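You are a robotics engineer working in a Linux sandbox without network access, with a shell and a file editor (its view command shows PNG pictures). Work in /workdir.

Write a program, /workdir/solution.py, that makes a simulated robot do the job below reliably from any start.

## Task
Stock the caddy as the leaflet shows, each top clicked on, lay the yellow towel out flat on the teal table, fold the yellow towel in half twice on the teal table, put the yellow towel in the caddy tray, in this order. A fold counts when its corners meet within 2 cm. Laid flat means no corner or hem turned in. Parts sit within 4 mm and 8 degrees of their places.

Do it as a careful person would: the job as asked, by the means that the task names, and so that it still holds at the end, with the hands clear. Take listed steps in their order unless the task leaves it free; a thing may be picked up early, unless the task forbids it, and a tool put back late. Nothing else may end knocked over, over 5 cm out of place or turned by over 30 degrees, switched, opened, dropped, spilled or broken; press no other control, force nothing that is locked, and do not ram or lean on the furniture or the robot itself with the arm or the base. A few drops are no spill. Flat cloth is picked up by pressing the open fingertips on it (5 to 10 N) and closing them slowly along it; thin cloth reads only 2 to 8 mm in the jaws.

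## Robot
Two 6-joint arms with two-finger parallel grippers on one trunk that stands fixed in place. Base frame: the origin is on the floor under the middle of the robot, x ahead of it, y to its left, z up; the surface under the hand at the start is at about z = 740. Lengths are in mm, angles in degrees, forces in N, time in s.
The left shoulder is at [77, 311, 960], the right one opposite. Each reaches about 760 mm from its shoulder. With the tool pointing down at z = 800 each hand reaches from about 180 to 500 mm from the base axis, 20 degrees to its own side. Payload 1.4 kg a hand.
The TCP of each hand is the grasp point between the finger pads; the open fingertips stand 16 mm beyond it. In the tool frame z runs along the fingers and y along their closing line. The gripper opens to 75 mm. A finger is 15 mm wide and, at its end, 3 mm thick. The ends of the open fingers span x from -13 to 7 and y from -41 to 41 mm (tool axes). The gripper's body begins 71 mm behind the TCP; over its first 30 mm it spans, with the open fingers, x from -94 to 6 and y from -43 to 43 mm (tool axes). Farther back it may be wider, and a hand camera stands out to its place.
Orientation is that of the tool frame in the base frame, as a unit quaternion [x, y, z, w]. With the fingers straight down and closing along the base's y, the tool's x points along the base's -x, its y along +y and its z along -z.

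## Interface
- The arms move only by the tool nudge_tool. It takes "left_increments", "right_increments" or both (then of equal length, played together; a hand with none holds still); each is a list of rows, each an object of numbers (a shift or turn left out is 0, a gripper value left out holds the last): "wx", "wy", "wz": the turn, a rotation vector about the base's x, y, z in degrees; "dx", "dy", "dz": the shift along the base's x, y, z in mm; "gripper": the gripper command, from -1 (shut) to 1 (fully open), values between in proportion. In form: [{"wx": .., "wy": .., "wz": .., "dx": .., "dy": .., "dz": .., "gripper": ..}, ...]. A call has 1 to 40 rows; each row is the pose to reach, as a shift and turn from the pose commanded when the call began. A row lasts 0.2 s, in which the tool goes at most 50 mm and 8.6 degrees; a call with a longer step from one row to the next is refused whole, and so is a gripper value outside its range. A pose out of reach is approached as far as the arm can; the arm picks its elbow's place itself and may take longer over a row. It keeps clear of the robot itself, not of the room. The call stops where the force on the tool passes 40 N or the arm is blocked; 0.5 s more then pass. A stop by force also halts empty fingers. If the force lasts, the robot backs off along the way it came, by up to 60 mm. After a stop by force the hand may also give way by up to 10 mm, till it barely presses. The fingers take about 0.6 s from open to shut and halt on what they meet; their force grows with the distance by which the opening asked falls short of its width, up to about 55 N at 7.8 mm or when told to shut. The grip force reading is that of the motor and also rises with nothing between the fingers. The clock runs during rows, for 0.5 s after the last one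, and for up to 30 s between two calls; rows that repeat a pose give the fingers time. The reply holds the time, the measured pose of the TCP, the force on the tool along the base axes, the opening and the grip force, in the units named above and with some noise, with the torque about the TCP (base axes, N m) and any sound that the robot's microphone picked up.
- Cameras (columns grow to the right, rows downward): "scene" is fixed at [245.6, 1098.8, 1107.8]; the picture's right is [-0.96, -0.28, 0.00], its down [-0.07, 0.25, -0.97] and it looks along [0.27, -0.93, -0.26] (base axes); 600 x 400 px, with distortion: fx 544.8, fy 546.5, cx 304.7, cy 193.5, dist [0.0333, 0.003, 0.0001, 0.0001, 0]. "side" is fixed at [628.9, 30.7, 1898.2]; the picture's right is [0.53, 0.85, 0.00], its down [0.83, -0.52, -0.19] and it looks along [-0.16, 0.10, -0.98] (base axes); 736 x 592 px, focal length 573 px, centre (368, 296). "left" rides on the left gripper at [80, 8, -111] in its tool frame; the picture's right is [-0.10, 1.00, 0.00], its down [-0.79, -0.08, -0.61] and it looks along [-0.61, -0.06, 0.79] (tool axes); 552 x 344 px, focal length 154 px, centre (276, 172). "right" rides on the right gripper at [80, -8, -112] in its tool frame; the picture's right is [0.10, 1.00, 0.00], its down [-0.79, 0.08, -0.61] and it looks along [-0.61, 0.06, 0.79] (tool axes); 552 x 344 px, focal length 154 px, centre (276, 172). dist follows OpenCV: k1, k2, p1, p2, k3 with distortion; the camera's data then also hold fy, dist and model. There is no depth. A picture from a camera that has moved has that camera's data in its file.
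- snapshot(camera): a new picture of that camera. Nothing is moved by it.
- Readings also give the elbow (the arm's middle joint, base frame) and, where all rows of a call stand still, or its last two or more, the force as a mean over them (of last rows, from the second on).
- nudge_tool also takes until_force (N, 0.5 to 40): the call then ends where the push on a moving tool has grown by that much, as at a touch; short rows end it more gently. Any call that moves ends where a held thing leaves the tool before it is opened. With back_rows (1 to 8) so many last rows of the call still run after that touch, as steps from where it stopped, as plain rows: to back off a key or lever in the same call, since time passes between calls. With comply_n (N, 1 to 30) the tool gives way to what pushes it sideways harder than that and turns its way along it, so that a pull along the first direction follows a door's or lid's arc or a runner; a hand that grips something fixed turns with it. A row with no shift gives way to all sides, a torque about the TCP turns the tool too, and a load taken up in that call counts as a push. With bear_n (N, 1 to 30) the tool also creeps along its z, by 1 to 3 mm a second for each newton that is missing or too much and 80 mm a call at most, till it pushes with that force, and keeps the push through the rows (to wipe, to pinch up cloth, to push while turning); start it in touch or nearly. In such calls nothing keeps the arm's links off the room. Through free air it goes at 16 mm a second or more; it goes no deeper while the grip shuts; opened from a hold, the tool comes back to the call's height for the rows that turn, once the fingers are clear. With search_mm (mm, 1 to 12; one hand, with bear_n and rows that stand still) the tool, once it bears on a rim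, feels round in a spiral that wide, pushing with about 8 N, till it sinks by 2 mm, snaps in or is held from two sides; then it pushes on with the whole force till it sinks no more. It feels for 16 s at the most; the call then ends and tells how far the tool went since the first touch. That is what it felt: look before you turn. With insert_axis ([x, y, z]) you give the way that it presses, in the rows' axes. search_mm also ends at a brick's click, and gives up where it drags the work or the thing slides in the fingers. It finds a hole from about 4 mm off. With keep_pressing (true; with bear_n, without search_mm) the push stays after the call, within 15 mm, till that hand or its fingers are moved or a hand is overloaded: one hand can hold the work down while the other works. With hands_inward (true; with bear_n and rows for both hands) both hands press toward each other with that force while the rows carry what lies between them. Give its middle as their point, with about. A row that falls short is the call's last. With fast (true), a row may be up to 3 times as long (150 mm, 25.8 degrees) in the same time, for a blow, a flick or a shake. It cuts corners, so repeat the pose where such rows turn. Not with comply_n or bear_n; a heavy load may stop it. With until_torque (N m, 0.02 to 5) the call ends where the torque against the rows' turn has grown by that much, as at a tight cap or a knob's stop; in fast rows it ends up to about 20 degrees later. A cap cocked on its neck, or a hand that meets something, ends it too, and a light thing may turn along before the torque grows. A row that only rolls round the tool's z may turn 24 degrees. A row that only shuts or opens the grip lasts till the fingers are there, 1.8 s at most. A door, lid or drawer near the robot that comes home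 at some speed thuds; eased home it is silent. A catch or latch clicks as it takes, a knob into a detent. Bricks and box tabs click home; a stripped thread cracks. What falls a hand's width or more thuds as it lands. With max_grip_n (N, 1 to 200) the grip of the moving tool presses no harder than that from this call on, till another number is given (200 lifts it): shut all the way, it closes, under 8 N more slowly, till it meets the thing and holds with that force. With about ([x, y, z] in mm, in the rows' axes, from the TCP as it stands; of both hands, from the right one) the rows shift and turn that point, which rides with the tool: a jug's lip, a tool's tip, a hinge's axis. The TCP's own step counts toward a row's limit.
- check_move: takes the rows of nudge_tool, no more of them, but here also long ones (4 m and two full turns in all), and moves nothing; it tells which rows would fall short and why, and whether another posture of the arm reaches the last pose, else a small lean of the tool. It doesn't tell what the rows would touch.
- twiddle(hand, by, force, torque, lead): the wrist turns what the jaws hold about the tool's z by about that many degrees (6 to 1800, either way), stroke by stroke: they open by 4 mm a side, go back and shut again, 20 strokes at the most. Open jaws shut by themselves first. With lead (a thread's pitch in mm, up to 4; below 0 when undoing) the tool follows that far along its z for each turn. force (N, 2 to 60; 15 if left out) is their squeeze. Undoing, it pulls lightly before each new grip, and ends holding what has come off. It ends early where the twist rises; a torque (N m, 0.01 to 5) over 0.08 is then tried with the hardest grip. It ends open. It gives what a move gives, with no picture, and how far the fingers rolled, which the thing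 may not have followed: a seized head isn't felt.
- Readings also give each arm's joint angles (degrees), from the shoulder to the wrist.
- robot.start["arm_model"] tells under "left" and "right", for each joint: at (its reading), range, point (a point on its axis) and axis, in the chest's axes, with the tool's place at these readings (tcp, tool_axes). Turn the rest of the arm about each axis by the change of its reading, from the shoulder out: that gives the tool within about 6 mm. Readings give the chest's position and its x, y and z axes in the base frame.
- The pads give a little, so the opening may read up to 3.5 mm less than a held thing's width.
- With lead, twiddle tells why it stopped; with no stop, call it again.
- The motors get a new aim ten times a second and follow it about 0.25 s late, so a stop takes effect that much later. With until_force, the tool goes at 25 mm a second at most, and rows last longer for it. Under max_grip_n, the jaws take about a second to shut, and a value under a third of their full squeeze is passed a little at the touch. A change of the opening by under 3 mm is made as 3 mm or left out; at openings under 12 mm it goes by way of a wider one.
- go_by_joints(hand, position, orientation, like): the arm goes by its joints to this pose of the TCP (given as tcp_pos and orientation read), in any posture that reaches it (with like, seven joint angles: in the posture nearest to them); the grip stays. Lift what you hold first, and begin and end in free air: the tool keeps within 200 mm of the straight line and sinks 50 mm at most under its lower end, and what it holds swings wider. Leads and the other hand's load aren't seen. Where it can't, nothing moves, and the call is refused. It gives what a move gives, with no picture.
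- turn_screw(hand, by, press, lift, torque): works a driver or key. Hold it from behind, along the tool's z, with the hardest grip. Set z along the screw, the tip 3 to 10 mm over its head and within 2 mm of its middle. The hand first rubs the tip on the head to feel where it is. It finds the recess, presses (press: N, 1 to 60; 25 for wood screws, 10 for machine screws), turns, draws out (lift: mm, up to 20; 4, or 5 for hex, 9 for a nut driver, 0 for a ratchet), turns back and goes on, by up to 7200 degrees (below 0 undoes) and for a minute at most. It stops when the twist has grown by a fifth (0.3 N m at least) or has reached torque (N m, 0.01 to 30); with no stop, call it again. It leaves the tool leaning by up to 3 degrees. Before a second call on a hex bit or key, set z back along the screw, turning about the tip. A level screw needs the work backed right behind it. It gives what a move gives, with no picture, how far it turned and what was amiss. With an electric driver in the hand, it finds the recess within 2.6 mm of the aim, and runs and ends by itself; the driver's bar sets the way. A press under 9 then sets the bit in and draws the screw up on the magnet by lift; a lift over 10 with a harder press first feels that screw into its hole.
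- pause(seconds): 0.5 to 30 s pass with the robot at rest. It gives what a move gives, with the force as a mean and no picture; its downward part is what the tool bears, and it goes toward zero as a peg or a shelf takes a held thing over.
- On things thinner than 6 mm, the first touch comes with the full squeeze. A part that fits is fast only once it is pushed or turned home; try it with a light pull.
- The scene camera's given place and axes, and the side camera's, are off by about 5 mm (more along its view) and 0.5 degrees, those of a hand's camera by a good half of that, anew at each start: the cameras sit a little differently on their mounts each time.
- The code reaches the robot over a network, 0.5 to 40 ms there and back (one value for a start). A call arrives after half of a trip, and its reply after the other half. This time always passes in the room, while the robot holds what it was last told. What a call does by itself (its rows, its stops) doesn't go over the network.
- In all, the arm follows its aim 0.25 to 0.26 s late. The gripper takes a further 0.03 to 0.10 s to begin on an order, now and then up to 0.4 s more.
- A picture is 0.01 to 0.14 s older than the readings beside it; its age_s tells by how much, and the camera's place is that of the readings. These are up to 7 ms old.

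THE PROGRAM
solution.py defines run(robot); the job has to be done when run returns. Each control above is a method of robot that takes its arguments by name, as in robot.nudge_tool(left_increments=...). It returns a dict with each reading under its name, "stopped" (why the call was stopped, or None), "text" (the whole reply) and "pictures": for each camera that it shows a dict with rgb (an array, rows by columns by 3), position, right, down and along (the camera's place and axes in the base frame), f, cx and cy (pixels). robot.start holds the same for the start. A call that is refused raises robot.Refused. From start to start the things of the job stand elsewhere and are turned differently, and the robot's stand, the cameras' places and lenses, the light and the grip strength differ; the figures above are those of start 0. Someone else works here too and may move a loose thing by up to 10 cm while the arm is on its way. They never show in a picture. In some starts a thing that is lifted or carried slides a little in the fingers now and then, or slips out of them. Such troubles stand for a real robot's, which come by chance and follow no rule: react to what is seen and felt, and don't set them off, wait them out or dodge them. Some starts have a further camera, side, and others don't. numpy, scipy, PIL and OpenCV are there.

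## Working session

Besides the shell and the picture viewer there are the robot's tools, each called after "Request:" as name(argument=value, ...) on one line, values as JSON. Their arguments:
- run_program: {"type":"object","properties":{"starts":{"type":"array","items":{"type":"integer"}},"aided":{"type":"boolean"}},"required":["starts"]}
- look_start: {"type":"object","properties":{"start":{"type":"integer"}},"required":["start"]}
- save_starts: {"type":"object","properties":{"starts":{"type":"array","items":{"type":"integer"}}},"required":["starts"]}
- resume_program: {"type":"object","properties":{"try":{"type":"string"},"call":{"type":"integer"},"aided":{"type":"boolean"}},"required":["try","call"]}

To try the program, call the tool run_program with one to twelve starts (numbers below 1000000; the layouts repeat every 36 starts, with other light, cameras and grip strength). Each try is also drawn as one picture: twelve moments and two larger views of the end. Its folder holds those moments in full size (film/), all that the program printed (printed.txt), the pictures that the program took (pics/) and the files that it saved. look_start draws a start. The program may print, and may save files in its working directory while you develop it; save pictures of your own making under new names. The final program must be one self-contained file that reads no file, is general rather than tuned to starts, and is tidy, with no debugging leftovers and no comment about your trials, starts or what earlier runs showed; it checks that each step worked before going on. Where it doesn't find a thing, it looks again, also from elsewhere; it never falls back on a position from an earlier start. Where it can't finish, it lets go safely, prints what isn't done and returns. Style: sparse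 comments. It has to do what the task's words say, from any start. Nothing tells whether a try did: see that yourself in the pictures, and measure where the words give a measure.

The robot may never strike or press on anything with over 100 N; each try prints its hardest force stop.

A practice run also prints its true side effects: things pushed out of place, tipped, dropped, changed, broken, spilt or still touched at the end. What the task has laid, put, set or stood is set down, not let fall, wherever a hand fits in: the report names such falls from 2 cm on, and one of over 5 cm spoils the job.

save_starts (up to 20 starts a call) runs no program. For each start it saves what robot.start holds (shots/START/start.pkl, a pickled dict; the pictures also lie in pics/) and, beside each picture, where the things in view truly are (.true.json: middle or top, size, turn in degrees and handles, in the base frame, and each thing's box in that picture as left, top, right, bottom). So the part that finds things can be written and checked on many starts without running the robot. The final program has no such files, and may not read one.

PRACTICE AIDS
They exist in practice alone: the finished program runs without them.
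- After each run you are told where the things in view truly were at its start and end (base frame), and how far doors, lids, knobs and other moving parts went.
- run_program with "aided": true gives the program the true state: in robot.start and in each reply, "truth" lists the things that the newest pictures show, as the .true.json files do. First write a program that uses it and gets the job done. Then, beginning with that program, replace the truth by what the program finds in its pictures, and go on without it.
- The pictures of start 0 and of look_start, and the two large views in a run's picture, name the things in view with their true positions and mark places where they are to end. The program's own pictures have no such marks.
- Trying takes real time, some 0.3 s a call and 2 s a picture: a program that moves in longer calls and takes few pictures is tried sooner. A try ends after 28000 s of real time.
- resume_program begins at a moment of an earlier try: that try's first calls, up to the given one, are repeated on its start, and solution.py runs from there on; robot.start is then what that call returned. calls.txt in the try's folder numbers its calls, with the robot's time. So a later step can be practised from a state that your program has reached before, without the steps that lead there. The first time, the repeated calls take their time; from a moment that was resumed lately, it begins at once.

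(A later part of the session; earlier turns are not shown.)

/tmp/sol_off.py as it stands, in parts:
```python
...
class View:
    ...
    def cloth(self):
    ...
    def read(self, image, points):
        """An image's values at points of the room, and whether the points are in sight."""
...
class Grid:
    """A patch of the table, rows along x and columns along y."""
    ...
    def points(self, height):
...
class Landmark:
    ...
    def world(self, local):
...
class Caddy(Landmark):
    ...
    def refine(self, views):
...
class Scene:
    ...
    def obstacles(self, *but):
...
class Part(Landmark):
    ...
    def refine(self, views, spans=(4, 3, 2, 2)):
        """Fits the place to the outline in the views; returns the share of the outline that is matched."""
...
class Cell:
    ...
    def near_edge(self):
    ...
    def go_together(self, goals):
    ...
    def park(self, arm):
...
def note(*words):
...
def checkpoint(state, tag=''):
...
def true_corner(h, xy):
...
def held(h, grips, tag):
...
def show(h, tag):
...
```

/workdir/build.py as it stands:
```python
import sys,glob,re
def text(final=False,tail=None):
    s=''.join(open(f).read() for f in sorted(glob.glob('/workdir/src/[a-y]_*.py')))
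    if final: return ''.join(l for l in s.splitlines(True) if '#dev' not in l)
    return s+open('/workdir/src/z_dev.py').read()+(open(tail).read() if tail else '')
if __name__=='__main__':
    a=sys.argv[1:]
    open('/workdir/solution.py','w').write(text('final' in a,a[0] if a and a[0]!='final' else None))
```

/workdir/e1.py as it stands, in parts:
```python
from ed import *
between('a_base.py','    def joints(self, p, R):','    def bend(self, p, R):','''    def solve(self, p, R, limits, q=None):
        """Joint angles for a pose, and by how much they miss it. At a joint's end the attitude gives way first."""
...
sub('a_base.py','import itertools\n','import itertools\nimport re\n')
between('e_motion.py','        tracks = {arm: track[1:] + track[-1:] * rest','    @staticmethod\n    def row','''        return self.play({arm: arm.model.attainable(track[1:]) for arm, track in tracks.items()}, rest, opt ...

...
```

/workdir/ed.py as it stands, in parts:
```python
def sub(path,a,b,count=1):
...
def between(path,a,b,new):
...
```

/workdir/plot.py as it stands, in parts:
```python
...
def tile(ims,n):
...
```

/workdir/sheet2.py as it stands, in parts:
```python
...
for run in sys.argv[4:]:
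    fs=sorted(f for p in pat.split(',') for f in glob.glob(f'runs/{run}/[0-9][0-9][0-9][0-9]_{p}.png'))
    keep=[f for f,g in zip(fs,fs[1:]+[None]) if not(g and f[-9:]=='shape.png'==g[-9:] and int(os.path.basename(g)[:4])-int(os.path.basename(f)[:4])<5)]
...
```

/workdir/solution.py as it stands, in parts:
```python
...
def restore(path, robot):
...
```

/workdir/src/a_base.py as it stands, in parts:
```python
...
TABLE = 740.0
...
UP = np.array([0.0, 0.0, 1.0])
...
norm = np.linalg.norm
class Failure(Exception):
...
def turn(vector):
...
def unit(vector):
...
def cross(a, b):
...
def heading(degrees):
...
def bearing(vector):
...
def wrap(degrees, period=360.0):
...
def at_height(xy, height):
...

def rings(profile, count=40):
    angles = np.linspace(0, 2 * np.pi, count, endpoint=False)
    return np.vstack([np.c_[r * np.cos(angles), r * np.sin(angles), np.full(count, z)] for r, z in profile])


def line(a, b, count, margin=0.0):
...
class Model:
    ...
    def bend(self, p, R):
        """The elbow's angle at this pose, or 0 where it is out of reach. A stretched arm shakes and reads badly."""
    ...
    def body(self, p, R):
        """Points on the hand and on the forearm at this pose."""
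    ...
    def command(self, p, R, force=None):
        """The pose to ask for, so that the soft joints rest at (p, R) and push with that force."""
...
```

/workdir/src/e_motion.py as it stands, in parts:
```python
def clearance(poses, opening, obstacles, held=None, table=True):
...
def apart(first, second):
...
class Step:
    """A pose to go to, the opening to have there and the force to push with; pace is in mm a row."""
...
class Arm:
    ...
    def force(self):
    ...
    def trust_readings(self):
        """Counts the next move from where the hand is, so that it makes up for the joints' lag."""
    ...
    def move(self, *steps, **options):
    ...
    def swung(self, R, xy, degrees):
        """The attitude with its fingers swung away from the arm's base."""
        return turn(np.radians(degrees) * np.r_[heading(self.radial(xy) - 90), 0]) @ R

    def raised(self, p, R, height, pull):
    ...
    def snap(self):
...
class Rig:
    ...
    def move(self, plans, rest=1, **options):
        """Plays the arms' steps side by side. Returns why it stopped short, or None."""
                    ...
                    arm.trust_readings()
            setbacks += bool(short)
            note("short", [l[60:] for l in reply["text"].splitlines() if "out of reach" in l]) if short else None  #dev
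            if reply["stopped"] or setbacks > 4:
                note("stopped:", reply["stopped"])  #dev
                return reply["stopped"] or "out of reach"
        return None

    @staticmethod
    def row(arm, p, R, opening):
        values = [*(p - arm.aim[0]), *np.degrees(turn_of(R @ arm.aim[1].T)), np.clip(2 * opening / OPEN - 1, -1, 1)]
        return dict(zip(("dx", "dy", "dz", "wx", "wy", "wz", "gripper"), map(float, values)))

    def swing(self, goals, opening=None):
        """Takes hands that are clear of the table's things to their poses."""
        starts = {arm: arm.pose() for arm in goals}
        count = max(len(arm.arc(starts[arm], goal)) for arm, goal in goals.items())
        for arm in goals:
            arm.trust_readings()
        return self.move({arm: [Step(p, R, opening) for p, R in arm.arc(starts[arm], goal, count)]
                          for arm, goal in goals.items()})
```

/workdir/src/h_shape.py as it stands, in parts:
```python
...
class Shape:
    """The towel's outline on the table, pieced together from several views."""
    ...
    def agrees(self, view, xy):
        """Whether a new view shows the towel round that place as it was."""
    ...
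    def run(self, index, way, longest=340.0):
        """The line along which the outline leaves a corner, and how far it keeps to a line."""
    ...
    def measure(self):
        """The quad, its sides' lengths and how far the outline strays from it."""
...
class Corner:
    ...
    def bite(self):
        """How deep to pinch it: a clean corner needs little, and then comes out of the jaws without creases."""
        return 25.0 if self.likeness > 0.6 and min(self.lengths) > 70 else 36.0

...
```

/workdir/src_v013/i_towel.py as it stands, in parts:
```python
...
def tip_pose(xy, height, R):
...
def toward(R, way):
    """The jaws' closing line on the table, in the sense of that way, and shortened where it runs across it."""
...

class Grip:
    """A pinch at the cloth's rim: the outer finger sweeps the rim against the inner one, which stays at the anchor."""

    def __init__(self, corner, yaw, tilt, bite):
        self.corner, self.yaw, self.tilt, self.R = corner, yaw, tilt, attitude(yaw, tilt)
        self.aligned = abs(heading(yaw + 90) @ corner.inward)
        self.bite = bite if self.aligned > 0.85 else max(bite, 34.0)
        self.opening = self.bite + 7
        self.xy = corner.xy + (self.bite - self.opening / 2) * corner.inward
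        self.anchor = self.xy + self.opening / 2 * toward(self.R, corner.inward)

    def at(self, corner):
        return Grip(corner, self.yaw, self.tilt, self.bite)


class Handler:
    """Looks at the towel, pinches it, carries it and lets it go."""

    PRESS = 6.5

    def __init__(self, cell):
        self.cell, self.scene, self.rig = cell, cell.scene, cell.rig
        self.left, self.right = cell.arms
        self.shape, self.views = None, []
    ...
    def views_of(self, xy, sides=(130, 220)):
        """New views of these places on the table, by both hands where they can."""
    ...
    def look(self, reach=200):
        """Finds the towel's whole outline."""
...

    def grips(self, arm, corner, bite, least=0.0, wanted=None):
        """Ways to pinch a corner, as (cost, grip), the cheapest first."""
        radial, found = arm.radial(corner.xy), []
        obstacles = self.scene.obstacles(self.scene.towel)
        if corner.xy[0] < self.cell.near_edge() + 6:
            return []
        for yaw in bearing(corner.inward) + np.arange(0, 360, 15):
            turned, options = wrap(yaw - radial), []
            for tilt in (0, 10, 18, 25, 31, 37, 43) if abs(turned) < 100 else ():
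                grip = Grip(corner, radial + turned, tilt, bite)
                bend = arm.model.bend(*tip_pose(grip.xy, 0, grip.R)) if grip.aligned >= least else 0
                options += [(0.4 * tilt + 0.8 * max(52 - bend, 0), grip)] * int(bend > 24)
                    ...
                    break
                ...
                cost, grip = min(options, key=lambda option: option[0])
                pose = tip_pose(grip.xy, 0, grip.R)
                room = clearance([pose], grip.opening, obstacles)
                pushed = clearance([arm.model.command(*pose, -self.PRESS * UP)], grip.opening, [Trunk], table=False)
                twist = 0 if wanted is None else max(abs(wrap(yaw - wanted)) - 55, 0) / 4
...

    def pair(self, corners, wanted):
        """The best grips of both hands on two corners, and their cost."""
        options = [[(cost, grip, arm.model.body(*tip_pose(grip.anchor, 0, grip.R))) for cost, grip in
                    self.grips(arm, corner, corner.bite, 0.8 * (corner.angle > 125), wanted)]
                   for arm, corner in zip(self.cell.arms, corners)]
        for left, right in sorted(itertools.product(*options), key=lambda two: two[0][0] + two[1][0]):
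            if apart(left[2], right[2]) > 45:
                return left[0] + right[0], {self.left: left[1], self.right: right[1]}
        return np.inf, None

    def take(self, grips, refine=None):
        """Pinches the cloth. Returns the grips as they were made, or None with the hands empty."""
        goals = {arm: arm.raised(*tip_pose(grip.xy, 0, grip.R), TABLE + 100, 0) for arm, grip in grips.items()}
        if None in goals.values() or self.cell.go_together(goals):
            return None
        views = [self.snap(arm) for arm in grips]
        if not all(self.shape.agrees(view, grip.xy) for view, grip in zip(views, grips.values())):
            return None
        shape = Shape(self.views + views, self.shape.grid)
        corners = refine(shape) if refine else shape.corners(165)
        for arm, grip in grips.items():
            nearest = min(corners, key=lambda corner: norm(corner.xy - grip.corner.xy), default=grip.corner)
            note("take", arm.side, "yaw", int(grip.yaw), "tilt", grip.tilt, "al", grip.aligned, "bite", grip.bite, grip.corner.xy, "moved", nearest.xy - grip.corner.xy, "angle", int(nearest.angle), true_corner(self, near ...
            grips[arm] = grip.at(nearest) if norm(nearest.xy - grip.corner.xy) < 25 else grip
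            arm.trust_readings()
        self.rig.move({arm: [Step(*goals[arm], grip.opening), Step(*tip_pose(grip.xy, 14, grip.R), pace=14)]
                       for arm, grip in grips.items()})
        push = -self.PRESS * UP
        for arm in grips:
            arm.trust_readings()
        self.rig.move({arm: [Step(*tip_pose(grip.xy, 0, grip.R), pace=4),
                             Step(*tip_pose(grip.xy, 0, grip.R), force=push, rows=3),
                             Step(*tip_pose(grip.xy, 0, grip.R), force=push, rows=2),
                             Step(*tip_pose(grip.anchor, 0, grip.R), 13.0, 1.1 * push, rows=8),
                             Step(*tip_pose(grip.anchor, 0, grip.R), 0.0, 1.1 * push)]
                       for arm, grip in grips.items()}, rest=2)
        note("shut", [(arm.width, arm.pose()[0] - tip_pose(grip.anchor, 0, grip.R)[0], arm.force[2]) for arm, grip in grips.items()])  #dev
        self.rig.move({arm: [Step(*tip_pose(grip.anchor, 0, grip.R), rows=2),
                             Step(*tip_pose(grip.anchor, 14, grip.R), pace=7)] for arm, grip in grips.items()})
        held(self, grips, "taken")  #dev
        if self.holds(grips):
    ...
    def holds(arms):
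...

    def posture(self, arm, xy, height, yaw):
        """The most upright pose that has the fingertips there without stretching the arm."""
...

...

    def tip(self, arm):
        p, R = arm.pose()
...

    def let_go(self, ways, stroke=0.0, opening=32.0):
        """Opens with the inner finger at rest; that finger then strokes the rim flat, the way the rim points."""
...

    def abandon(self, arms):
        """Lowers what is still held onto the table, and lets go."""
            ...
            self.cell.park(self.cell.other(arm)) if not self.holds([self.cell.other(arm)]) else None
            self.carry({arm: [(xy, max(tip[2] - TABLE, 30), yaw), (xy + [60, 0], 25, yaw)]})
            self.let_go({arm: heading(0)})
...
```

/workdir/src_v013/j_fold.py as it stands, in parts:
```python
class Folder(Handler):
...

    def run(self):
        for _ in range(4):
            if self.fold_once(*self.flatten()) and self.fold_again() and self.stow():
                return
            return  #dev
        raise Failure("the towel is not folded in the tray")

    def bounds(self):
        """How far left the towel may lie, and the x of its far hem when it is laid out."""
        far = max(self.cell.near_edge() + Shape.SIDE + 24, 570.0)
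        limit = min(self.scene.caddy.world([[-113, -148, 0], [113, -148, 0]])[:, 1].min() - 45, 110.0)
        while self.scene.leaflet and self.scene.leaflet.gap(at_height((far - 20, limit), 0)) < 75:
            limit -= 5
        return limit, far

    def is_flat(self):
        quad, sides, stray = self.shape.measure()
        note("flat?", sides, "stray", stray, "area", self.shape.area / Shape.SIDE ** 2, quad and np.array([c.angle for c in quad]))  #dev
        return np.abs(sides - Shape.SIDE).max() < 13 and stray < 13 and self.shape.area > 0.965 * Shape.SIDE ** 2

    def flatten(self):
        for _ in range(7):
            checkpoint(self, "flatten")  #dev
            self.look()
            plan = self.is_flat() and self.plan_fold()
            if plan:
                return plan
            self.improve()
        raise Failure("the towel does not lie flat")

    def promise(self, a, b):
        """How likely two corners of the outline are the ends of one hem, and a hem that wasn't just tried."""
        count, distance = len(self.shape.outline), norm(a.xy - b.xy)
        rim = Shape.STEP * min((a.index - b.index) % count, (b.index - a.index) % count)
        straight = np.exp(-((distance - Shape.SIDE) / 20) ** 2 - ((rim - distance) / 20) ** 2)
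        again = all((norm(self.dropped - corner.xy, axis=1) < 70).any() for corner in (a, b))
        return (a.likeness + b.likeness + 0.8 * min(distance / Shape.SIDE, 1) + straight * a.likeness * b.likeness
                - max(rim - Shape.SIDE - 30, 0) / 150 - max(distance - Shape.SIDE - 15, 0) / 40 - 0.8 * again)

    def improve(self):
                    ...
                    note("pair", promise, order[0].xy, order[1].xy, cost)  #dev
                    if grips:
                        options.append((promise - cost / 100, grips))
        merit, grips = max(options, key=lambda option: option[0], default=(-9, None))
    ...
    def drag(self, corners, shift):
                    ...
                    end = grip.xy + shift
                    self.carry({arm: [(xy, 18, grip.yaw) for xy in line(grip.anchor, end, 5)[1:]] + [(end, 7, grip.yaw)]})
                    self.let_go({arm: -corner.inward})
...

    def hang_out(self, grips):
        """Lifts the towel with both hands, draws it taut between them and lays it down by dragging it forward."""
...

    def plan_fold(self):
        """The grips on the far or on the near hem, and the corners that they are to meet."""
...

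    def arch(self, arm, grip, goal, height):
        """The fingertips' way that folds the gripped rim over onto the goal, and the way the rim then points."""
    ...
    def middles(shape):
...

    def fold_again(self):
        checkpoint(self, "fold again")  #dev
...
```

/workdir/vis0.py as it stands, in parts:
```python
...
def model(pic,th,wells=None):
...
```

```bash
cd /workdir; cat > e2.py <<'E'
from ed import *
between('i_towel.py','class Grip:','class Handler:','''def swung(R, way, degrees):
    """The attitude with its fingers swung that way."""
    return turn(np.radians(degrees) * np.array([way[1], -way[0], 0])) @ R


class Grip:
    """A pinch at the cloth's rim: the outer finger sweeps the rim against the inner one, which stays at the anchor.

    On a pile of layers the hand leans, and more as it shuts, so that the outer finger still reaches the table.
    """

    def __init__(self, corner, yaw, tilt, bite, leans=(0, 0)):
        self.corner, self.yaw, self.tilt, self.leans = corner, yaw, tilt, leans
        self.way, self.aligned = toward(attitude(yaw), corner.inward), abs(heading(yaw + 90) @ corner.inward)
        self.bite = bite if self.aligned > 0.85 else max(bite, 34.0)
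        gap = self.bite + 7
        self.opening = gap / np.cos(np.radians(leans[0]))
        self.xy = corner.xy + (self.bite - gap / 2) * corner.inward
        self.anchor = self.xy + gap / 2 * self.way

    def at(self, corner):
        return Grip(corner, self.yaw, self.tilt, self.bite, self.leans)

    def attitude(self, lean):
        return swung(attitude(self.yaw, self.tilt), unit(self.way), lean)

    def pose(self, height=0.0, opening=None):
        """The tool's pose at that opening, with the outer fingertip at that height."""
        opening = self.opening if opening is None else opening
        lean = np.interp(opening, [13, self.opening], self.leans[::-1])
        across, rise = heading(lean)
        return tip_pose(self.anchor - opening / 2 * across * self.way, height + (opening / 2 + 3) * rise, self.attitude(lean))


''')
sub('i_towel.py','def grips(self, arm, corner, bite, least=0.0, wanted=None):','def grips(self, arm, corner, bite, least=0.0, wanted=None, leans=(0, 0)):')
sub('i_towel.py','grip = Grip(corner, radial + turned, tilt, bite)\n                bend = arm.model.bend(*tip_pose(grip.xy, 0, grip.R))','grip = Grip(corner, radial + turned, tilt, bite, leans)\n                bend = arm.model.bend(*grip.pose())')
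sub('i_towel.py','''                pose = tip_pose(grip.xy, 0, grip.R)
                room = clearance([pose], grip.opening, obstacles)
                pushed = clearance([arm.model.command(*pose, -self.PRESS * UP)], grip.opening, [Trunk], table=False)''','''                room = clearance([grip.pose()], grip.opening, obstacles)
                pushed = clearance([arm.model.command(*grip.pose(), -self.PRESS * UP)], grip.opening, [Trunk], table=False)''')
between('i_towel.py','    def pair(self, corners, wanted):','    @staticmethod\n    def holds','''    def pair(self, corners, wanted):
        """The best grips of both hands on two corners, and their cost."""
        options = [[(cost, grip, np.vstack([arm.model.body(*grip.pose(height, 0)) for height in (0, 70)]))
                    for cost, grip in self.grips(arm, corner, corner.bite, 0.8 * (corner.angle > 125), wanted)]
                   for arm, corner in zip(self.cell.arms, corners)]
        for left, right in sorted(itertools.product(*options), key=lambda two: two[0][0] + two[1][0]):
            if apart(left[2], right[2]) > 50:
                return left[0] + right[0], {self.left: left[1], self.right: right[1]}
        return np.inf, None

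    def take(self, grips, refine=None):
        """Pinches the cloth. Returns the grips as they were made, or None with the hands empty."""
        goals = {arm: arm.raised(*grip.pose(), TABLE + 100, 0) for arm, grip in grips.items()}
        if None in goals.values() or self.cell.go_together(goals):
            return None
        views = [self.snap(arm) for arm in grips]
        if not all(self.shape.agrees(view, grip.xy) for view, grip in zip(views, grips.values())):
            return None
        shape = Shape(self.views + views, self.shape.grid)
        corners = refine(shape) if refine else shape.corners(165)
        for arm, grip in grips.items():
            nearest = min(corners, key=lambda corner: norm(corner.xy - grip.corner.xy), default=grip.corner)
            note("take", arm.side, "yaw", int(grip.yaw), "tilt", grip.tilt, "al", grip.aligned, "bite", grip.bite, grip.corner.xy, "moved", nearest.xy - grip.corner.xy, "angle", int(nearest.angle), true_corner(self, nearest.xy))  #dev
            grips[arm] = grip.at(nearest) if norm(nearest.xy - grip.corner.xy) < 25 else grip
            arm.trust_readings()
        self.rig.move({arm: [Step(*goals[arm], grip.opening), Step(*grip.pose(14), pace=14)] for arm, grip in grips.items()})
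        push = -self.PRESS * UP
        for arm in grips:
            arm.trust_readings()
        self.rig.move({arm: [Step(*grip.pose(), pace=4), Step(*grip.pose(), force=push, rows=3),
                             Step(*grip.pose(), force=push, rows=2),
                             *(Step(*grip.pose(0, width), width, 1.1 * push, rows=2)
                               for width in np.linspace(grip.opening, 13, 5)[1:]),
                             Step(*grip.pose(0, 0), 0.0, 1.1 * push)] for arm, grip in grips.items()}, rest=2)
        note("shut", [(arm.width, arm.pose()[0] - grip.pose(0, 0)[0], arm.force[2]) for arm, grip in grips.items()])  #dev
        self.rig.move({arm: [Step(*grip.pose(0, 0), rows=2), Step(*grip.pose(14, 0), pace=7)] for arm, grip in grips.items()})
        held(self, grips, "taken")  #dev
        if self.holds(grips):
            return grips
        self.let_go({arm: -grip.corner.inward for arm, grip in grips.items()})
        return None

''')
between('i_towel.py','    def posture(self, arm, xy, height, yaw):','    def tip(self, arm):','''    def posture(self, arm, xy, height, yaw, least=0):
        """The most upright pose that has the fingertips there without stretching the arm."""
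        radial, options = arm.radial(xy), []
        upright = attitude(radial + np.clip(wrap(yaw - radial), -104, 104))
        for swing in range(least, int(min(47 + height / 6, 85)), 3):
            pose = tip_pose(xy, height, arm.swung(upright, xy, swing))
            options.append((min(arm.model.bend(*pose), 48), swing, pose))
            if options[-1][0] == 48:
                break
        note("UNREACHED", arm.side, xy, height) if max(option[0] for option in options) < 20 else None  #dev
        return max(options, key=lambda option: option[:2])[2]

    def room(self, poses, opening=34.0):
        return clearance(poses, opening, self.scene.obstacles(self.scene.towel))

    def course(self, arm, places):
        """Poses through (xy, height, yaw) places, with the hand turned aside where it would come near something."""
        options = []
        for aside in (0, 25, -25, 50, -50):
            poses = [self.posture(arm, xy, height, yaw + aside * min(2.5 * (k + 1) / len(places), 1))
                     for k, (xy, height, yaw) in enumerate(places)]
            options.append((self.room(poses) - abs(aside) / 10, poses))
            if self.room(poses) > 20:
                break
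        note("course", arm.side, [round(option[0]) for option in options]) if len(options) > 1 else None  #dev
        return max(options, key=lambda option: option[0])[1]

    def carry(self, courses, pace=22.0, rest=1):
        """Takes the hands through their poses; tells whether the cloth is still held."""
        stopped = self.rig.move({arm: [Step(*pose, pace=pace) for pose in poses] for arm, poses in courses.items()}, rest)
        return self.holds(courses) and not stopped

    def steer(self, paths, pace=22.0, rest=1):
        return self.carry({arm: self.course(arm, places) for arm, places in paths.items()}, pace, rest)

''')
sub('i_towel.py','    def abandon(self, arms):','''    def slip_off(self, arm, way, opening=40.0, slope=0.35):
        """Lets go with a leaning hand: the upper finger opens, and the lower one is drawn out that way."""
        p, R = arm.pose()
        arm.trust_readings()
        opened = p + (opening - arm.width) / 2 * R[:, 1] * np.sign(R[2, 1])
        out = opened + 32 * np.r_[way, slope]
        arm.move(Step(opened, R, opening, rows=3), Step(opened, R), Step(out, R, pace=6), Step(out + 60 * UP, R, pace=15), rest=0)

    def abandon(self, arms):''')
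sub('i_towel.py','self.carry({arm: [(xy, max(','self.steer({arm: [(xy, max(')
sub('e_motion.py','''        return turn(np.radians(degrees) * np.r_[heading(self.radial(xy) - 90), 0]) @ R''','''        return swung(R, heading(self.radial(xy)), degrees)''')
s=open('src/i_towel.py').read()
a=s.index('def swung(R, way'); b=s.index('class Grip:')
blk=s[a:b]; open('src/i_towel.py','w').write(s[:a]+s[b:])
sub('a_base.py','def rings(profile',blk+'def rings(profile')
sub('h_shape.py','return 25.0 if self.likeness','return 29.0 if self.likeness')

# the folder
between('j_fold.py','    def run(self):','    def promise(self','''    def run(self):
        folds = None
        for _ in range(12):
            checkpoint(self, "pass")  #dev
            self.look(200 if not folds else 160)
            if self.is_flat() and self.fold_once():
                folds = 1
            elif folds and self.is_folded(1):
                folds = 2
                self.fold_again()
            elif folds == 2 and self.is_folded(2):
                if self.stow():
                    return
            else:
                if folds: return  #dev
                folds = None
                self.improve()
        raise Failure("the towel is not folded in the tray")

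    def bounds(self):
        """How far left the towel may lie, and the x of its far hem when it is laid out."""
        far = max(self.cell.near_edge() + Shape.SIDE + 24, 590.0)
        limit = min(self.scene.caddy.world([[-113, -148, 0], [113, -148, 0]])[:, 1].min() - 45, 100 - (far - 590) / 2)
        while self.scene.leaflet and self.scene.leaflet.gap(at_height((far - 20, limit), 0)) < 75:
            limit -= 5
        return limit, far

    def is_flat(self):
        quad, sides, stray = self.shape.measure()
        note("flat?", sides, "stray", stray, "area", self.shape.area / Shape.SIDE ** 2, quad and np.array([c.angle for c in quad]))  #dev
        return np.abs(sides - 328).max() < 18 and stray < 12.5 and self.shape.area > 0.955 * Shape.SIDE ** 2

    def is_folded(self, folds):
        quad, sides, stray = self.shape.measure()
        wanted = [172, 172, 330, 330] if folds == 1 else [174] * 4
        return np.abs(np.sort(sides) - wanted).max() < 25 and stray < 20

''')
sub('j_fold.py','''                    if grips:
                        options.append((promise - cost / 100, grips))''','''                    if grips:
                        options.append((promise - cost / 100 - 0.15 * (not self.trails(grips)), grips))''')
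sub('j_fold.py','self.carry({arm: [(xy, 18, grip.yaw)','self.steer({arm: [(xy, 18, grip.yaw)')
between('j_fold.py','    def hang_out(self, grips):','    def plan_fold(self):','''    def trails(self, grips):
        """Whether the cloth lies on the robot's side of the hands, once these are side by side."""
        left, right = grips[self.left].corner, grips[self.right].corner
        return cross(left.xy - right.xy, left.inward + right.inward) > 0

    def hang_out(self, grips):
        """Lifts the towel with both hands, draws it taut between them and drags it down onto the table."""
        grips = self.take(grips)
        if grips is None:
            return
        left, right = grips[self.left].anchor, grips[self.right].anchor
        middle, span, across = (left + right) / 2, norm(left - right), bearing(left - right)
        turned, (limit, far) = wrap(90 - across), self.bounds()

        def places(stations):
            return {arm: [(np.array(centre) + arm.sign * width / 2 * heading(across + share * turned), height,
                           grips[arm].yaw + share * turned) for centre, width, height, share in stations] for arm in grips}

        top = np.array([far - 290, limit - Shape.SIDE / 2])
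        rise = [(middle + t * (top - middle), span, height, t) for t, height in ((0, 60), (0.25, 170), (0.6, 290), (1, 370))]
        good = self.steer(places(rise), 28)
        for _ in range(9):
            if not good:
                break
            asked = span + 22
            top[1] = limit - 20 - max(asked, 290) / 2
            good = self.steer(places([(top, asked, 370, 1)]), 12, 2)
            span = norm(self.tip(self.left) - self.tip(self.right))
            if span < asked - 9:
                break
        note("stretch", asked, span, self.left.force, self.right.force) if good else None  #dev
        held(self, grips, "taut")  #dev
        y, drop = top[1], 325 if span < 360 else 255
        way = 1 if span < 360 and self.trails(grips) else -1
        start, end = (max(far - 410, 215), far - 22) if way > 0 else (far - 270 + drop, far - 305)
        stations = [((start, y), span, drop + 12, 1)]
        stations += [((x, y), span, height, 1) for x, height in line((start, drop + 12), (end - 35 * way, 25), 7)[1:]]
        note("lay", way, start, end)  #dev
        if good and self.steer(places(stations[:1]), 22, 3) and self.steer(places(stations[1:] + [((end, y), span, 7, 1)]), 20):
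            held(self, grips, "laid")  #dev
            self.dropped = np.array([self.tip(arm)[:2] for arm in grips])
            self.let_go({arm: unit(np.array([way * (span < 360), arm.sign])) for arm in grips}, 18)
            self.last = np.array([end - way * drop * 0.45, y])
        else:
            self.abandon(grips)

''')
between('j_fold.py','    def arch(self, arm, grip, goal, height):','    @staticmethod\n    def middles','''    @staticmethod
    def arch(grip, goal, height):
        """The way of a fold onto the goal, and the fingertips' path as (progress, xy, height)."""
        way = unit(goal - grip.corner.xy)
        end = grip.anchor + 2 * ((grip.corner.xy + goal) / 2 - grip.anchor) @ way * way
        apex = 0.42 * norm(end - grip.anchor)
        return way, [(t, grip.anchor + t * (end - grip.anchor), max(rise * apex, height))
                     for t, rise in ((0.1, 0.3), (0.3, 0.72), (0.45, 1), (0.55, 1), (0.75, 0.65), (0.95, 0.25), (1, 0))]

    def turn_over(self, arm, grip, goal):
        """The poses that fold a gripped corner onto the goal, and the way that corner then points."""
        way, path = self.arch(grip, goal, 10)
        twist, options = 2 * wrap(bearing(way) - grip.yaw - 90, 180), []
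        for share, least in itertools.product((1, 0.75, 0.5, 0.25, 0), (24, 12, 0)):
            poses = [self.posture(arm, xy, height, grip.yaw + share * twist * min(1.2 * t, 1), least * (t > 0.5))
                     for t, xy, height in path]
            options.append((min(self.room(poses[4:]), 22), -len(options), poses))
            if options[-1][0] == 22:
                break
        note("arch", arm.side, "twist", twist, share, least, "end", path[-1][1])  #dev
        return max(options)[2], 2 * (grip.corner.inward @ way) * way - grip.corner.inward

    def fold_once(self):
        """Folds the flat towel in half. Returns False where it doesn't lie within the hands' reach."""
        plan = self.plan_fold()
        grips = plan and self.take(plan[0])
        if grips:
            arches = {arm: self.turn_over(arm, grips[arm], goal.xy) for arm, goal in zip(grips, plan[1])}
            if self.carry({arm: poses for arm, (poses, _) in arches.items()}, 16):
                held(self, grips, "over")  #dev
                self.let_go({arm: way for arm, (_, way) in arches.items()})
                self.last = (self.last + (plan[1][0].xy + plan[1][1].xy) / 2) / 2
            else:
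                self.abandon(grips)
        return bool(plan)

''')
s=open('src/j_fold.py').read()
s=s[:s.index('    def fold_again(self):')]+'''    def fold_again(self, bite=30, leans=(7, 14), lean=45, short=0.0, opening=40.0, slope=0.35):
        checkpoint(self, "fold again")  #dev
        goal, _, _, end = sorted(self.middles(self.shape), key=lambda middle: middle.xy[1])
        arm = self.right
        options = self.grips(arm, end, bite, 0.99, leans=leans)
        self.cell.park(self.left)
        grips = self.take({arm: options[0][1]}, self.middles)
        if grips is None:
            return
        grip = grips[arm]
        way, path = self.arch(grip, goal.xy + short * unit(end.xy - goal.xy), 13)
        twist = 2 * wrap(bearing(way) - grip.yaw - 90, 180)
        poses = [tip_pose(xy, height, turn(np.radians(t * twist) * UP) @ grip.attitude(leans[1] - min(1.2 * t, 1) * (lean + leans[1])))
                 for t, xy, height in path]
        note("bends", [int(arm.model.bend(*pose)) for pose in poses], self.room(poses), "end", path[-1][1], "twist", twist)  #dev
        if self.carry({arm: poses}, 12):
            held(self, grips, "over")  #dev
            self.slip_off(arm, way, opening, slope) if lean > 20 else self.let_go({arm: way})
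            self.last = self.last + Shape.SIDE / 4 * way
        else:
            self.abandon(grips)

    def stow(self, bite=28, leans=(22, 40), lean=38):
        checkpoint(self, "stow")  #dev
        arm, caddy = self.left, self.scene.caddy
        crease = max(self.middles(self.shape), key=lambda middle: middle.xy[1])
        length = 2 * norm(crease.xy - self.shape.centre)
        options = self.grips(arm, crease, bite, 0.99, leans=leans)
        self.cell.park(self.right)
        grips = self.take({arm: options[0][1]}, self.middles)
        if grips is None:
            return False
        grip = grips[arm]
        inward, swing = grip.corner.inward, np.radians(wrap(np.degrees(caddy.pose[2]) - 90 - bearing(grip.corner.inward)))
        lift = [tip_pose(grip.anchor + shift * inward, height, grip.attitude(leans[1]))
                for shift, height in ((12, 55), (45, 110), (80, 160), (80, 230), (60, 290))]
        R, end = turn(swing * UP) @ grip.attitude(lean), 35 + length / 2 - grip.bite + 6
        over = [tip_pose(caddy.world([0, end - 125, 0])[:2], 290, R)]
        down = [tip_pose(caddy.world([0, end - back, 0])[:2], height, R)
                for back, height in ((130, 175), (110, 145), (80, 122), (45, 92), (18, 58), (0, 24))]
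        note("bends", [int(arm.model.bend(*pose)) for pose in lift + over + down], [round(self.room([pose])) for pose in down], "end", end)  #dev
        if not self.carry({arm: lift + over}, 20, 3):
            return self.abandon(grips)
        held(self, grips, "carried")  #dev
        self.carry({arm: down}, 12)
        held(self, grips, "in tray")  #dev
        self.slip_off(arm, heading(np.degrees(caddy.pose[2]) + 90), 40, 1.3)
        self.last = tray = caddy.world(Caddy.TRAY)[:2]
        self.views = self.views_of(tray + Grid((-120, -120), (121, 121), 30).xy.reshape(-1, 2), (-100, 0, 130))
        show(self, "end")  #dev
        return True
'''
open('src/j_fold.py','w').write(s)
E
python3 e2.py; grep -n "grip\.R\b" src/*.py; grep -h "checkpoint fl\|checkpoint fo\|checkpoint stow" runs/013_start{1,18,15,2,4,27}/notes.txt | tr '\n' ' '; for s in 1 18 15 2; do tail -5 runs/013_start$s/calls.txt | head -1 | cut -c1-200; done; sed -n '230,233p' runs/013_start1/calls.txt | cut -c1-200
```

```text
[155 192s 388r] checkpoint flatten [186 250s 601r] checkpoint flatten [210 296s 736r] checkpoint flatten [231 336s 833r] checkpoint fold again [248 374s 927r] checkpoint stow [153 194s 402r] checkpoint flatten [181 245s 595r] checkpoint flatten [203 289s 733r] checkpoint flatten [224 328s 835r] checkpoint fold again [238 356s 914r] checkpoint stow [207 287s 564r] checkpoint flatten [240 353s 748r] checkpoint flatten [270 411s 916r] checkpoint flatten [298 465s 1059r] checkpoint fold again [311 497s 1146r] checkpoint stow [198 279s 538r] checkpoint flatten [214 324s 641r] checkpoint flatten [238 372s 795r] checkpoint flatten [260 416s 918r] checkpoint flatten [283 468s 1072r] checkpoint flatten [310 525s 1193r] checkpoint fold again [324 560s 1278r] checkpoint stow [193 265s 529r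] checkpoint flatten [228 331s 736r] checkpoint flatten [253 372s 853r] checkpoint flatten [170 225s 456r] checkpoint flatten [189 281s 580r] checkpoint flatten [204 318s 665r] checkpoint flatten [231 373s 824r] checkpoint flatten [252 414s 948r] checkpoint flatten [274 464s 1072r] checkpoint fold again [288 491s 1155r] checkpoint stow 259 408.2 s nudge_tool
249 386.1 s nudge_tool
323 530.4 s snapshot
335 593.6 s nudge_tool
230 335.5 s snapshot
231 335.6 s snapshot
232 339.3 s nudge_tool
233 342.5 s nudge_tool
```

```bash
cd /workdir; cat > tail_fold.py <<'E'


def revive(robot, table):
    start = int(os.getcwd().split('start')[1].split('_')[0])
    run, n = table[start]
    h = restore('/workdir/runs/%s_start%d/state_%04d.pkl' % (run, start, n), robot)
    for arm in h.cell.arms:
        if arm.model.limits.shape == (6, 2): arm.model.limits = (arm.model.limits + np.radians([1, -1])).T
    return h, start


def trial(robot):
    h, start = revive(robot, {1: ('013', 231), 18: ('013', 224), 15: ('013', 298), 2: ('013', 310)})
    h.look(160)
    h.fold_again()
    h.look(130)
    note('quarter', *h.shape.measure()[1:])
    h.stow()
E
python3 build.py tail_fold.py; python3 -c "import ast;ast.parse(open('solution.py').read())"
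```

```text
(no output)
```

Request:
resume_program(try="013_start1", call=231, aided=true)

```text
start 1: the program ran to its end; ended at 423 s after 38 calls; force stops 0; side effects: none; picture: runs/014_start1/film.png
truly, at the start (base frame, mm): wax tin middle [453.0, -47.0, 760.0], turned 180.0 degrees; wax applicator middle [251.0, 84.0, 759.0], turned 173.0 degrees; polish bottle middle [398.0, 85.0, 789.0], turned -176.0 degrees; wax tin lid middle [370.0, -4.0, 746.0], turned 10.0 degrees; polish cap middle [296.0, 28.0, 750.0], turned 14.0 degrees; applicator grip middle [491.0, 131.0, 754.0], turned -27.0 degrees; yellow towel middle [350.0, -308.0, 762.0], its own corners [[354.0, -295.0, 743.0], [233.0, -405.0, 755.0], [391.0, -390.0, 783.0], [445.0, -209.0, 744.0]], 29% lying open; teal table top [491.0, 0.0, 740.0], turned -90.0 degrees; caddy tray top [320.0, 340.0, 748.0], turned -90.0 degrees; waxing caddy middle [320.0, 305.0, 755.0], turned -90.0 degrees
truly, at the end (base frame, mm): wax tin middle [247.0, 193.0, 768.0], turned 147.0 degrees; wax applicator middle [319.0, 193.0, 767.0], turned -147.0 degrees; polish bottle middle [391.0, 193.0, 797.0], turned -162.0 degrees; wax tin lid middle [247.0, 193.0, 784.0], turned -35.0 degrees; polish cap middle [391.0, 193.0, 842.0], turned 46.0 degrees; applicator grip middle [319.0, 193.0, 790.0], turned -119.0 degrees; yellow towel middle [322.0, 342.0, 764.0], its own corners [[259.0, 257.0, 754.0], [275.0, 293.0, 751.0], [232.0, 281.0, 765.0], [259.0, 263.0, 771.0]], 26% lying open; teal table top [491.0, 0.0, 740.0], turned -90.0 degrees; caddy tray top [320.0, 340.0, 748.0], turned -90.0 degrees; waxing caddy middle [320.0, 305.0, 755.0], turned -90.0 degrees; leaflet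 middle [600.0, 447.0, 873.0], turned -93.0 degrees
```

Request:
resume_program(try="013_start18", call=224, aided=true)

```text
start 18: the program ran to its end; ended at 410 s after 36 calls; force stops 0; side effects: none; picture: runs/015_start18/film.png
truly, at the start (base frame, mm): wax tin middle [435.0, 205.0, 760.0], turned -82.0 degrees; wax applicator middle [298.0, 147.0, 759.0], turned 13.0 degrees; polish bottle middle [538.0, 116.0, 789.0], turned 142.0 degrees; wax tin lid middle [652.0, 163.0, 746.0], turned 30.0 degrees; polish cap middle [451.0, 68.0, 750.0], turned -2.0 degrees; applicator grip middle [426.0, 126.0, 754.0], turned 81.0 degrees; yellow towel middle [474.0, -172.0, 759.0], its own corners [[467.0, -170.0, 742.0], [414.0, -322.0, 743.0], [565.0, -242.0, 748.0], [512.0, -24.0, 743.0]], 39% lying open; teal table top [591.0, 100.0, 740.0], turned -90.0 degrees; caddy tray top [420.0, 440.0, 748.0], turned -90.0 degrees; waxing caddy middle [420.0, 405.0, 755.0], turned -90.0 degrees
truly, at the end (base frame, mm): wax tin middle [348.0, 293.0, 768.0], turned -99.0 degrees; wax applicator middle [420.0, 292.0, 767.0], turned 45.0 degrees; polish bottle middle [492.0, 291.0, 797.0], turned 163.0 degrees; wax tin lid middle [348.0, 293.0, 784.0], turned 103.0 degrees; polish cap middle [492.0, 291.0, 842.0], turned 30.0 degrees; applicator grip middle [420.0, 292.0, 790.0], turned 106.0 degrees; yellow towel middle [424.0, 440.0, 764.0], its own corners [[356.0, 359.0, 751.0], [374.0, 395.0, 751.0], [344.0, 380.0, 773.0], [358.0, 360.0, 771.0]], 24% lying open; teal table top [591.0, 100.0, 740.0], turned -90.0 degrees; caddy tray top [420.0, 440.0, 748.0], turned -90.0 degrees; waxing caddy middle [420.0, 405.0, 755.0],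 turned -90.0 degrees; leaflet middle [720.0, 500.0, 873.0], turned -87.0 degrees
```

```bash
cd /workdir; ls -d runs/01[4-9]*; for d in runs/01[4-9]*; do stat -c '%w %y %n' $d/notes.txt; cut -c1-250 $d/notes.txt; done
```

```text
runs/014_start1
runs/015_start18
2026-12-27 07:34:58.215400747 +0000 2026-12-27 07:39:03.307411084 +0000 runs/014_start1/notes.txt
[234 338s 714r] shape (264 -241 13) (254 -241 3) (257 82 4) (268 76 13) open 0.52 top 21.00 area 0.53
[234 338s 714r] checkpoint fold again
[238 347s 724r] agrees [0. 0.]
[238 347s 725r] take right yaw 1 tilt 10 al 1.00 bite 30 [340.8  85.1] moved [ 3.3 -1.2] angle 178 true 3 at [-75.6  -8.3  13. ]
[240 354s 743r] shut [(7.0, array([1. , 6.6, 2.6]), np.float64(8.0))]
[243 358s 758r] taken [('right', 7.0, array([344.,  53.,   8.]))] (265 -240 12) (254 -240 3) (262 86 3) (274 79 15)
[243 358s 758r] bends [71, 98, 110, 118, 131, 132, 131] 25.14 end [ 338.3 -214.9] twist -5.52
[246 365s 789r] over [('right', 6.7, array([ 338., -211.,   15.]))] (264 -243 13) (253 -243 3) (257 -206 49) (262 -225 18)
[253 380s 817r] shape (264 -247 11) (253 -247 3) (248 -223 18) (259 -227 13) open 0.27 top 39.00 area 0.27
[253 380s 817r] quarter [168.8 165.8 177.4 171.3] 8.50
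[253 380s 817r] checkpoint stow
[256 387s 826r] agrees [0.  0.2]
[256 387s 826r] take left yaw -2 tilt 0 al 1.00 bite 28 [339.4 -82.6] moved [ 2.2 -1.1] angle 178 true 3 at [ -82.1 -143.7   13. ]
[258 394s 853r] shut [(8.2, array([1. , 6.5, 2.5]), np.float64(10.9))]
[260 396s 862r] taken [('left', 8.0, array([ 341., -111.,   14.]))] (261 -246 11) (250 -246 3) (244 -218 18) (257 -227 13)
[260 396s 862r] bends [95, 84, 69, 54, 40, 0, 108, 110, 108, 105, 102, 100] [80, 81, 62, 50, 16, -18] end 96.88
[264 406s 903r] carried [('left', 7.9, array([317., 280., 284.]))] (276 266 121) (282 290 110) (254 266 164) (276 258 146)
[266 413s 932r] in tray [('left', 8.0, array([319., 403.,  23.]))] (258 258 15) (274 295 11) (231 284 26) (259 265 31)
[269 423s 954r] end (258 259 14) (274 295 11) (231 283 25) (258 265 31) open 0.26 top 53.00 area 0.27
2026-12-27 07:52:12.547444373 +0000 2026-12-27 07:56:46.927455946 +0000 runs/015_start18/notes.txt
[227 329s 695r] shape (292 -251 13) (282 -252 3) (269 73 3) (275 69 19) open 0.52 top 21.00 area 0.52
[227 329s 695r] checkpoint fold again
[231 338s 710r] agrees [0. 0.]
[231 338s 710r] take right yaw 2 tilt 10 al 1.00 bite 30 [353.5  80.4] moved [ 1.  -2.7] angle 178 true 3 at [-79.3  -8.3  19. ]
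[233 345s 728r] shut [(6.7, array([1.4, 4. , 2. ]), np.float64(9.9))]
[236 349s 746r] taken [('right', 6.7, array([355.,  47.,   9.]))] (292 -250 13) (282 -252 3) (280 76 3) (283 69 21)
[236 349s 746r] bends [72, 96, 106, 113, 122, 119, 118] 25.14 end [ 367.6 -221.7] twist -0.26
[239 356s 785r] over [('right', 4.6, array([ 368., -219.,   16.]))] (292 -255 13) (282 -257 3) (294 -235 31) (300 -247 27)
[243 365s 804r] shape (290 -259 9) (281 -260 3) (291 -240 24) (292 -252 14) open 0.27 top 40.00 area 0.28
[243 365s 804r] quarter [170.3 173.4 175.1 173.3] 4.20
[243 365s 804r] checkpoint stow
[246 373s 814r] agrees [0. 0.]
[246 373s 814r] take left yaw 1 tilt 0 al 1.00 bite 28 [359.6 -89.5] moved [2.3 0.6] angle 177 true 2 at [ -70.7 -150.6   24. ]
[248 380s 839r] shut [(8.7, array([1.5, 4.1, 5. ]), np.float64(11.5))]
[250 382s 849r] taken [('left', 8.5, array([ 364., -117.,   14.]))] (288 -257 9) (279 -258 3) (287 -236 24) (289 -250 14)
[250 382s 849r] bends [91, 79, 62, 46, 27, 0, 0, 63, 0, 0, 0, 0] [80, 89, 80, 50, 16, -18] end 99.80
[254 393s 901r] carried [('left', 8.5, array([407., 388., 283.]))] (383 361 112) (384 384 101) (369 349 157) (382 360 136)
[257 402s 944r] in tray [('left', 8.5, array([413., 511.,  23.]))] (346 364 11) (364 400 11) (334 386 33) (348 366 31)
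[260 410s 965r] end (346 364 11) (364 400 11) (334 385 33) (348 365 31) open 0.24 top 51.00 area 0.28
```

```bash
cd /workdir; cat crops.py; cat > pics.py <<'E'
import sys,glob,cv2,plot,os,numpy as np
# usage: pics.py cols width run:pattern[,pattern] ...   (hand pictures cropped to the middle)
cols,W=int(sys.argv[1]),int(sys.argv[2]); ims=[]
for a in sys.argv[3:]:
    run,pat=a.split(':')
    for f in sorted(f for p in pat.split(',') for f in glob.glob(f'runs/{run}/[0-9][0-9][0-9][0-9]_{p}.png')):
        im=cv2.imread(f)
        if im.shape[1]==552: im=im[:300,126:426]
        elif 'scene' in f: im=im[40:300,170:430]
        elif os.environ.get('Z'): z=int(os.environ['Z']); im=im[z:-z,z:-z]
        im=cv2.resize(im,(W,W),interpolation=cv2.INTER_CUBIC if W>im.shape[0] else cv2.INTER_AREA)
        cv2.putText(im,run.split('start')[1]+':'+os.path.basename(f)[1:-4],(3,12),0,.42,(255,255,255)); ims.append(im)
cv2.imwrite('v/a.png',plot.tile(ims,cols))
E
Z=70 python3 pics.py 5 300 '014_start1:*' '015_start18:*'; ls runs/014_start1/*.png
```

```text
import sys,glob,cv2,plot,os,numpy as np
# usage: crops.py cols scale x0 y0 x1 y1 files...
cols,scale=int(sys.argv[1]),float(sys.argv[2]); x0,y0,x1,y1=map(int,sys.argv[3:7]); ims=[]
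for f in sys.argv[7:]:
    im=cv2.resize(cv2.imread(f)[y0:y1,x0:x1],None,fx=scale,fy=scale,interpolation=cv2.INTER_CUBIC)
    cv2.putText(im,f.split('start')[1][:-4],(3,12),0,.42,(255,255,255)); ims.append(im)
ims+=[np.zeros_like(ims[0])]*(-len(ims)%cols)
cv2.imwrite('v/a.png',plot.tile(ims,cols))
runs/014_start1/0234_shape.png
runs/014_start1/0243_taken_right.png
runs/014_start1/0245_over_right.png
runs/014_start1/0246_over_scene.png
runs/014_start1/0253_shape.png
runs/014_start1/0260_taken_left.png
runs/014_start1/0263_carried_left.png
runs/014_start1/0264_carried_scene.png
runs/014_start1/0266_intray_left.png
runs/014_start1/0269_end.png
runs/014_start1/film.png
```

View /workdir/v/a.png

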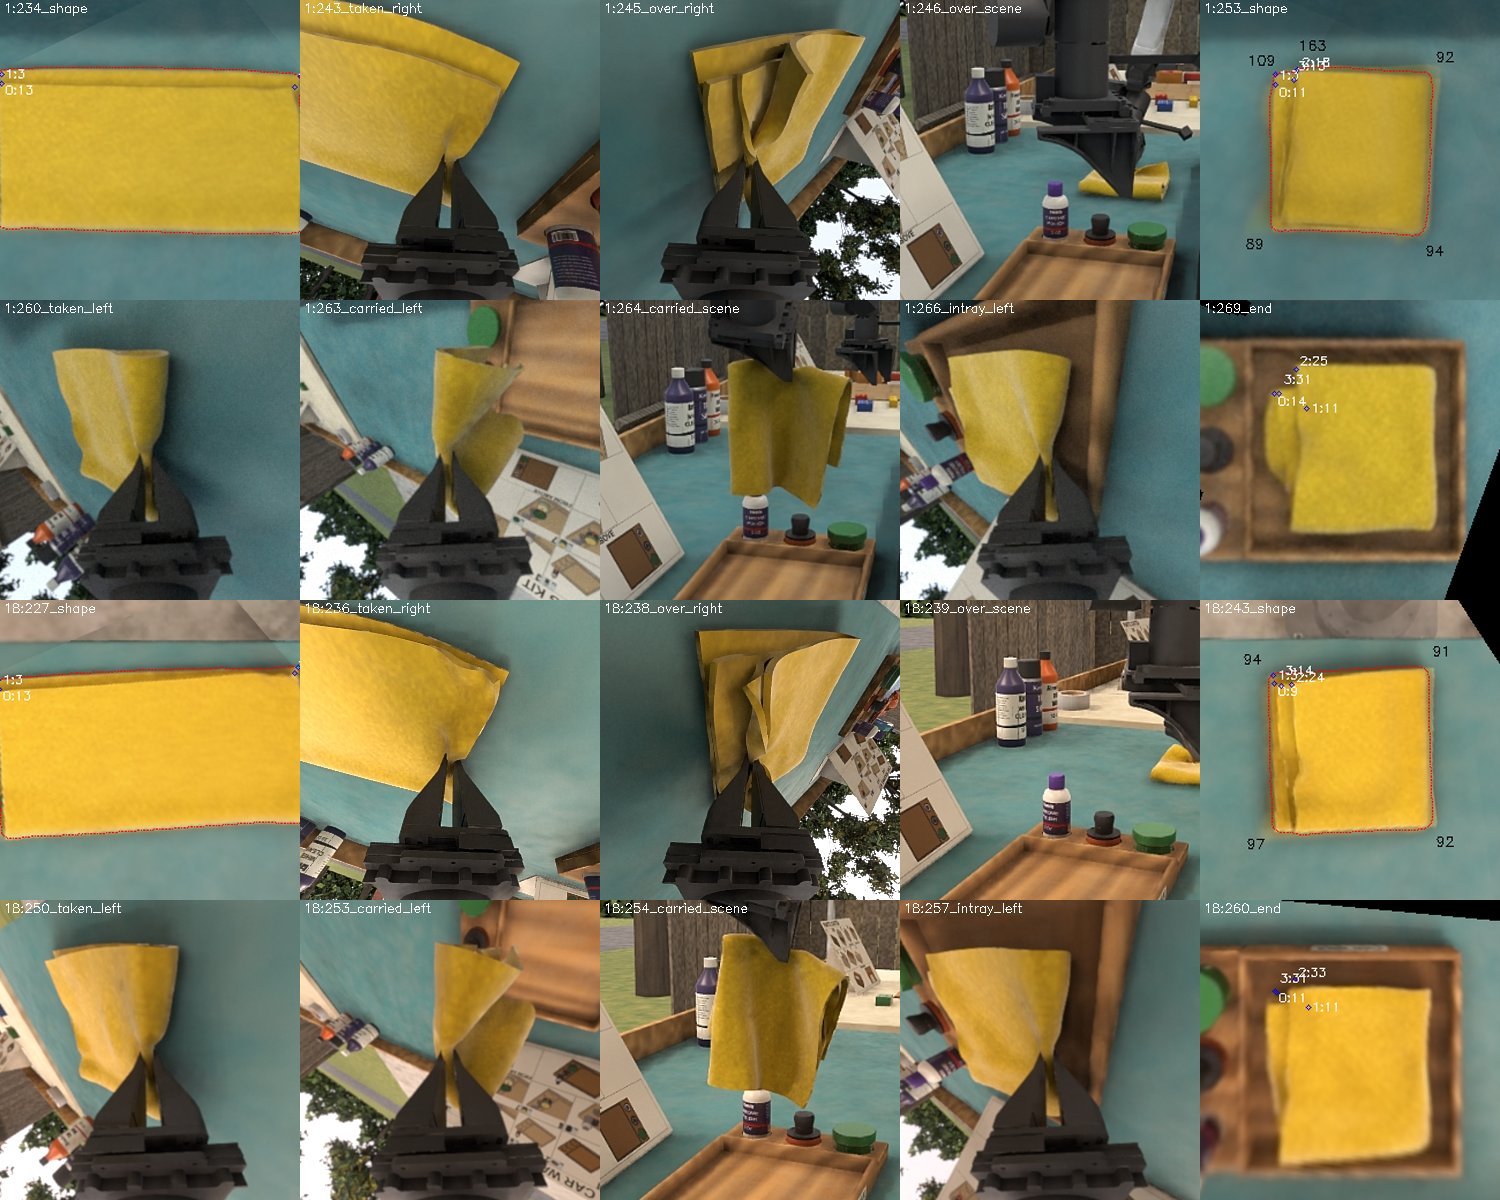

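```bash
cd /workdir; sed -i 's/h.fold_again()/h.fold_again(short=-14)/; s/h.stow()/h.stow(bite=48, leans=(14, 42), lean=42)/' tail_fold.py; python3 build.py tail_fold.py; cat > last.sh <<'E'
d=$(ls -d runs/[0-9]*_start* | tail -${1:-1}); for x in $d; do echo "== $x"; grep -v "checkpoint\|agrees" $x/notes.txt | cut -c1-230; done
E
```

```text
(no output)
```

Request:
resume_program(try="013_start1", call=231, aided=true)

```text
start 1: the program ran to its end; ended at 417 s after 35 calls; force stops 0; side effects: none; picture: runs/016_start1/film.png
truly, at the start (base frame, mm): wax tin middle [453.0, -47.0, 760.0], turned 180.0 degrees; wax applicator middle [251.0, 84.0, 759.0], turned 173.0 degrees; polish bottle middle [398.0, 85.0, 789.0], turned -176.0 degrees; wax tin lid middle [370.0, -4.0, 746.0], turned 10.0 degrees; polish cap middle [296.0, 28.0, 750.0], turned 14.0 degrees; applicator grip middle [491.0, 131.0, 754.0], turned -27.0 degrees; yellow towel middle [350.0, -308.0, 762.0], its own corners [[354.0, -295.0, 743.0], [233.0, -405.0, 755.0], [391.0, -390.0, 783.0], [445.0, -209.0, 744.0]], 29% lying open; teal table top [491.0, 0.0, 740.0], turned -90.0 degrees; caddy tray top [320.0, 340.0, 748.0], turned -90.0 degrees; waxing caddy middle [320.0, 305.0, 755.0], turned -90.0 degrees
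truly, at the end (base frame, mm): wax tin middle [247.0, 193.0, 768.0], turned 147.0 degrees; wax applicator middle [319.0, 193.0, 767.0], turned -147.0 degrees; polish bottle middle [391.0, 193.0, 797.0], turned -162.0 degrees; wax tin lid middle [247.0, 193.0, 784.0], turned -35.0 degrees; polish cap middle [391.0, 193.0, 842.0], turned 46.0 degrees; applicator grip middle [319.0, 193.0, 790.0], turned -119.0 degrees; yellow towel middle [325.0, 339.0, 760.0], its own corners [[257.0, 259.0, 767.0], [272.0, 280.0, 751.0], [240.0, 273.0, 772.0], [263.0, 257.0, 772.0]], 27% lying open; teal table top [491.0, 0.0, 740.0], turned -90.0 degrees; caddy tray top [320.0, 340.0, 748.0], turned -90.0 degrees; waxing caddy middle [320.0, 305.0, 755.0], turned -90.0 degrees; leaflet middle [600.0, 447.0, 873.0], turned -93.0 degrees
```

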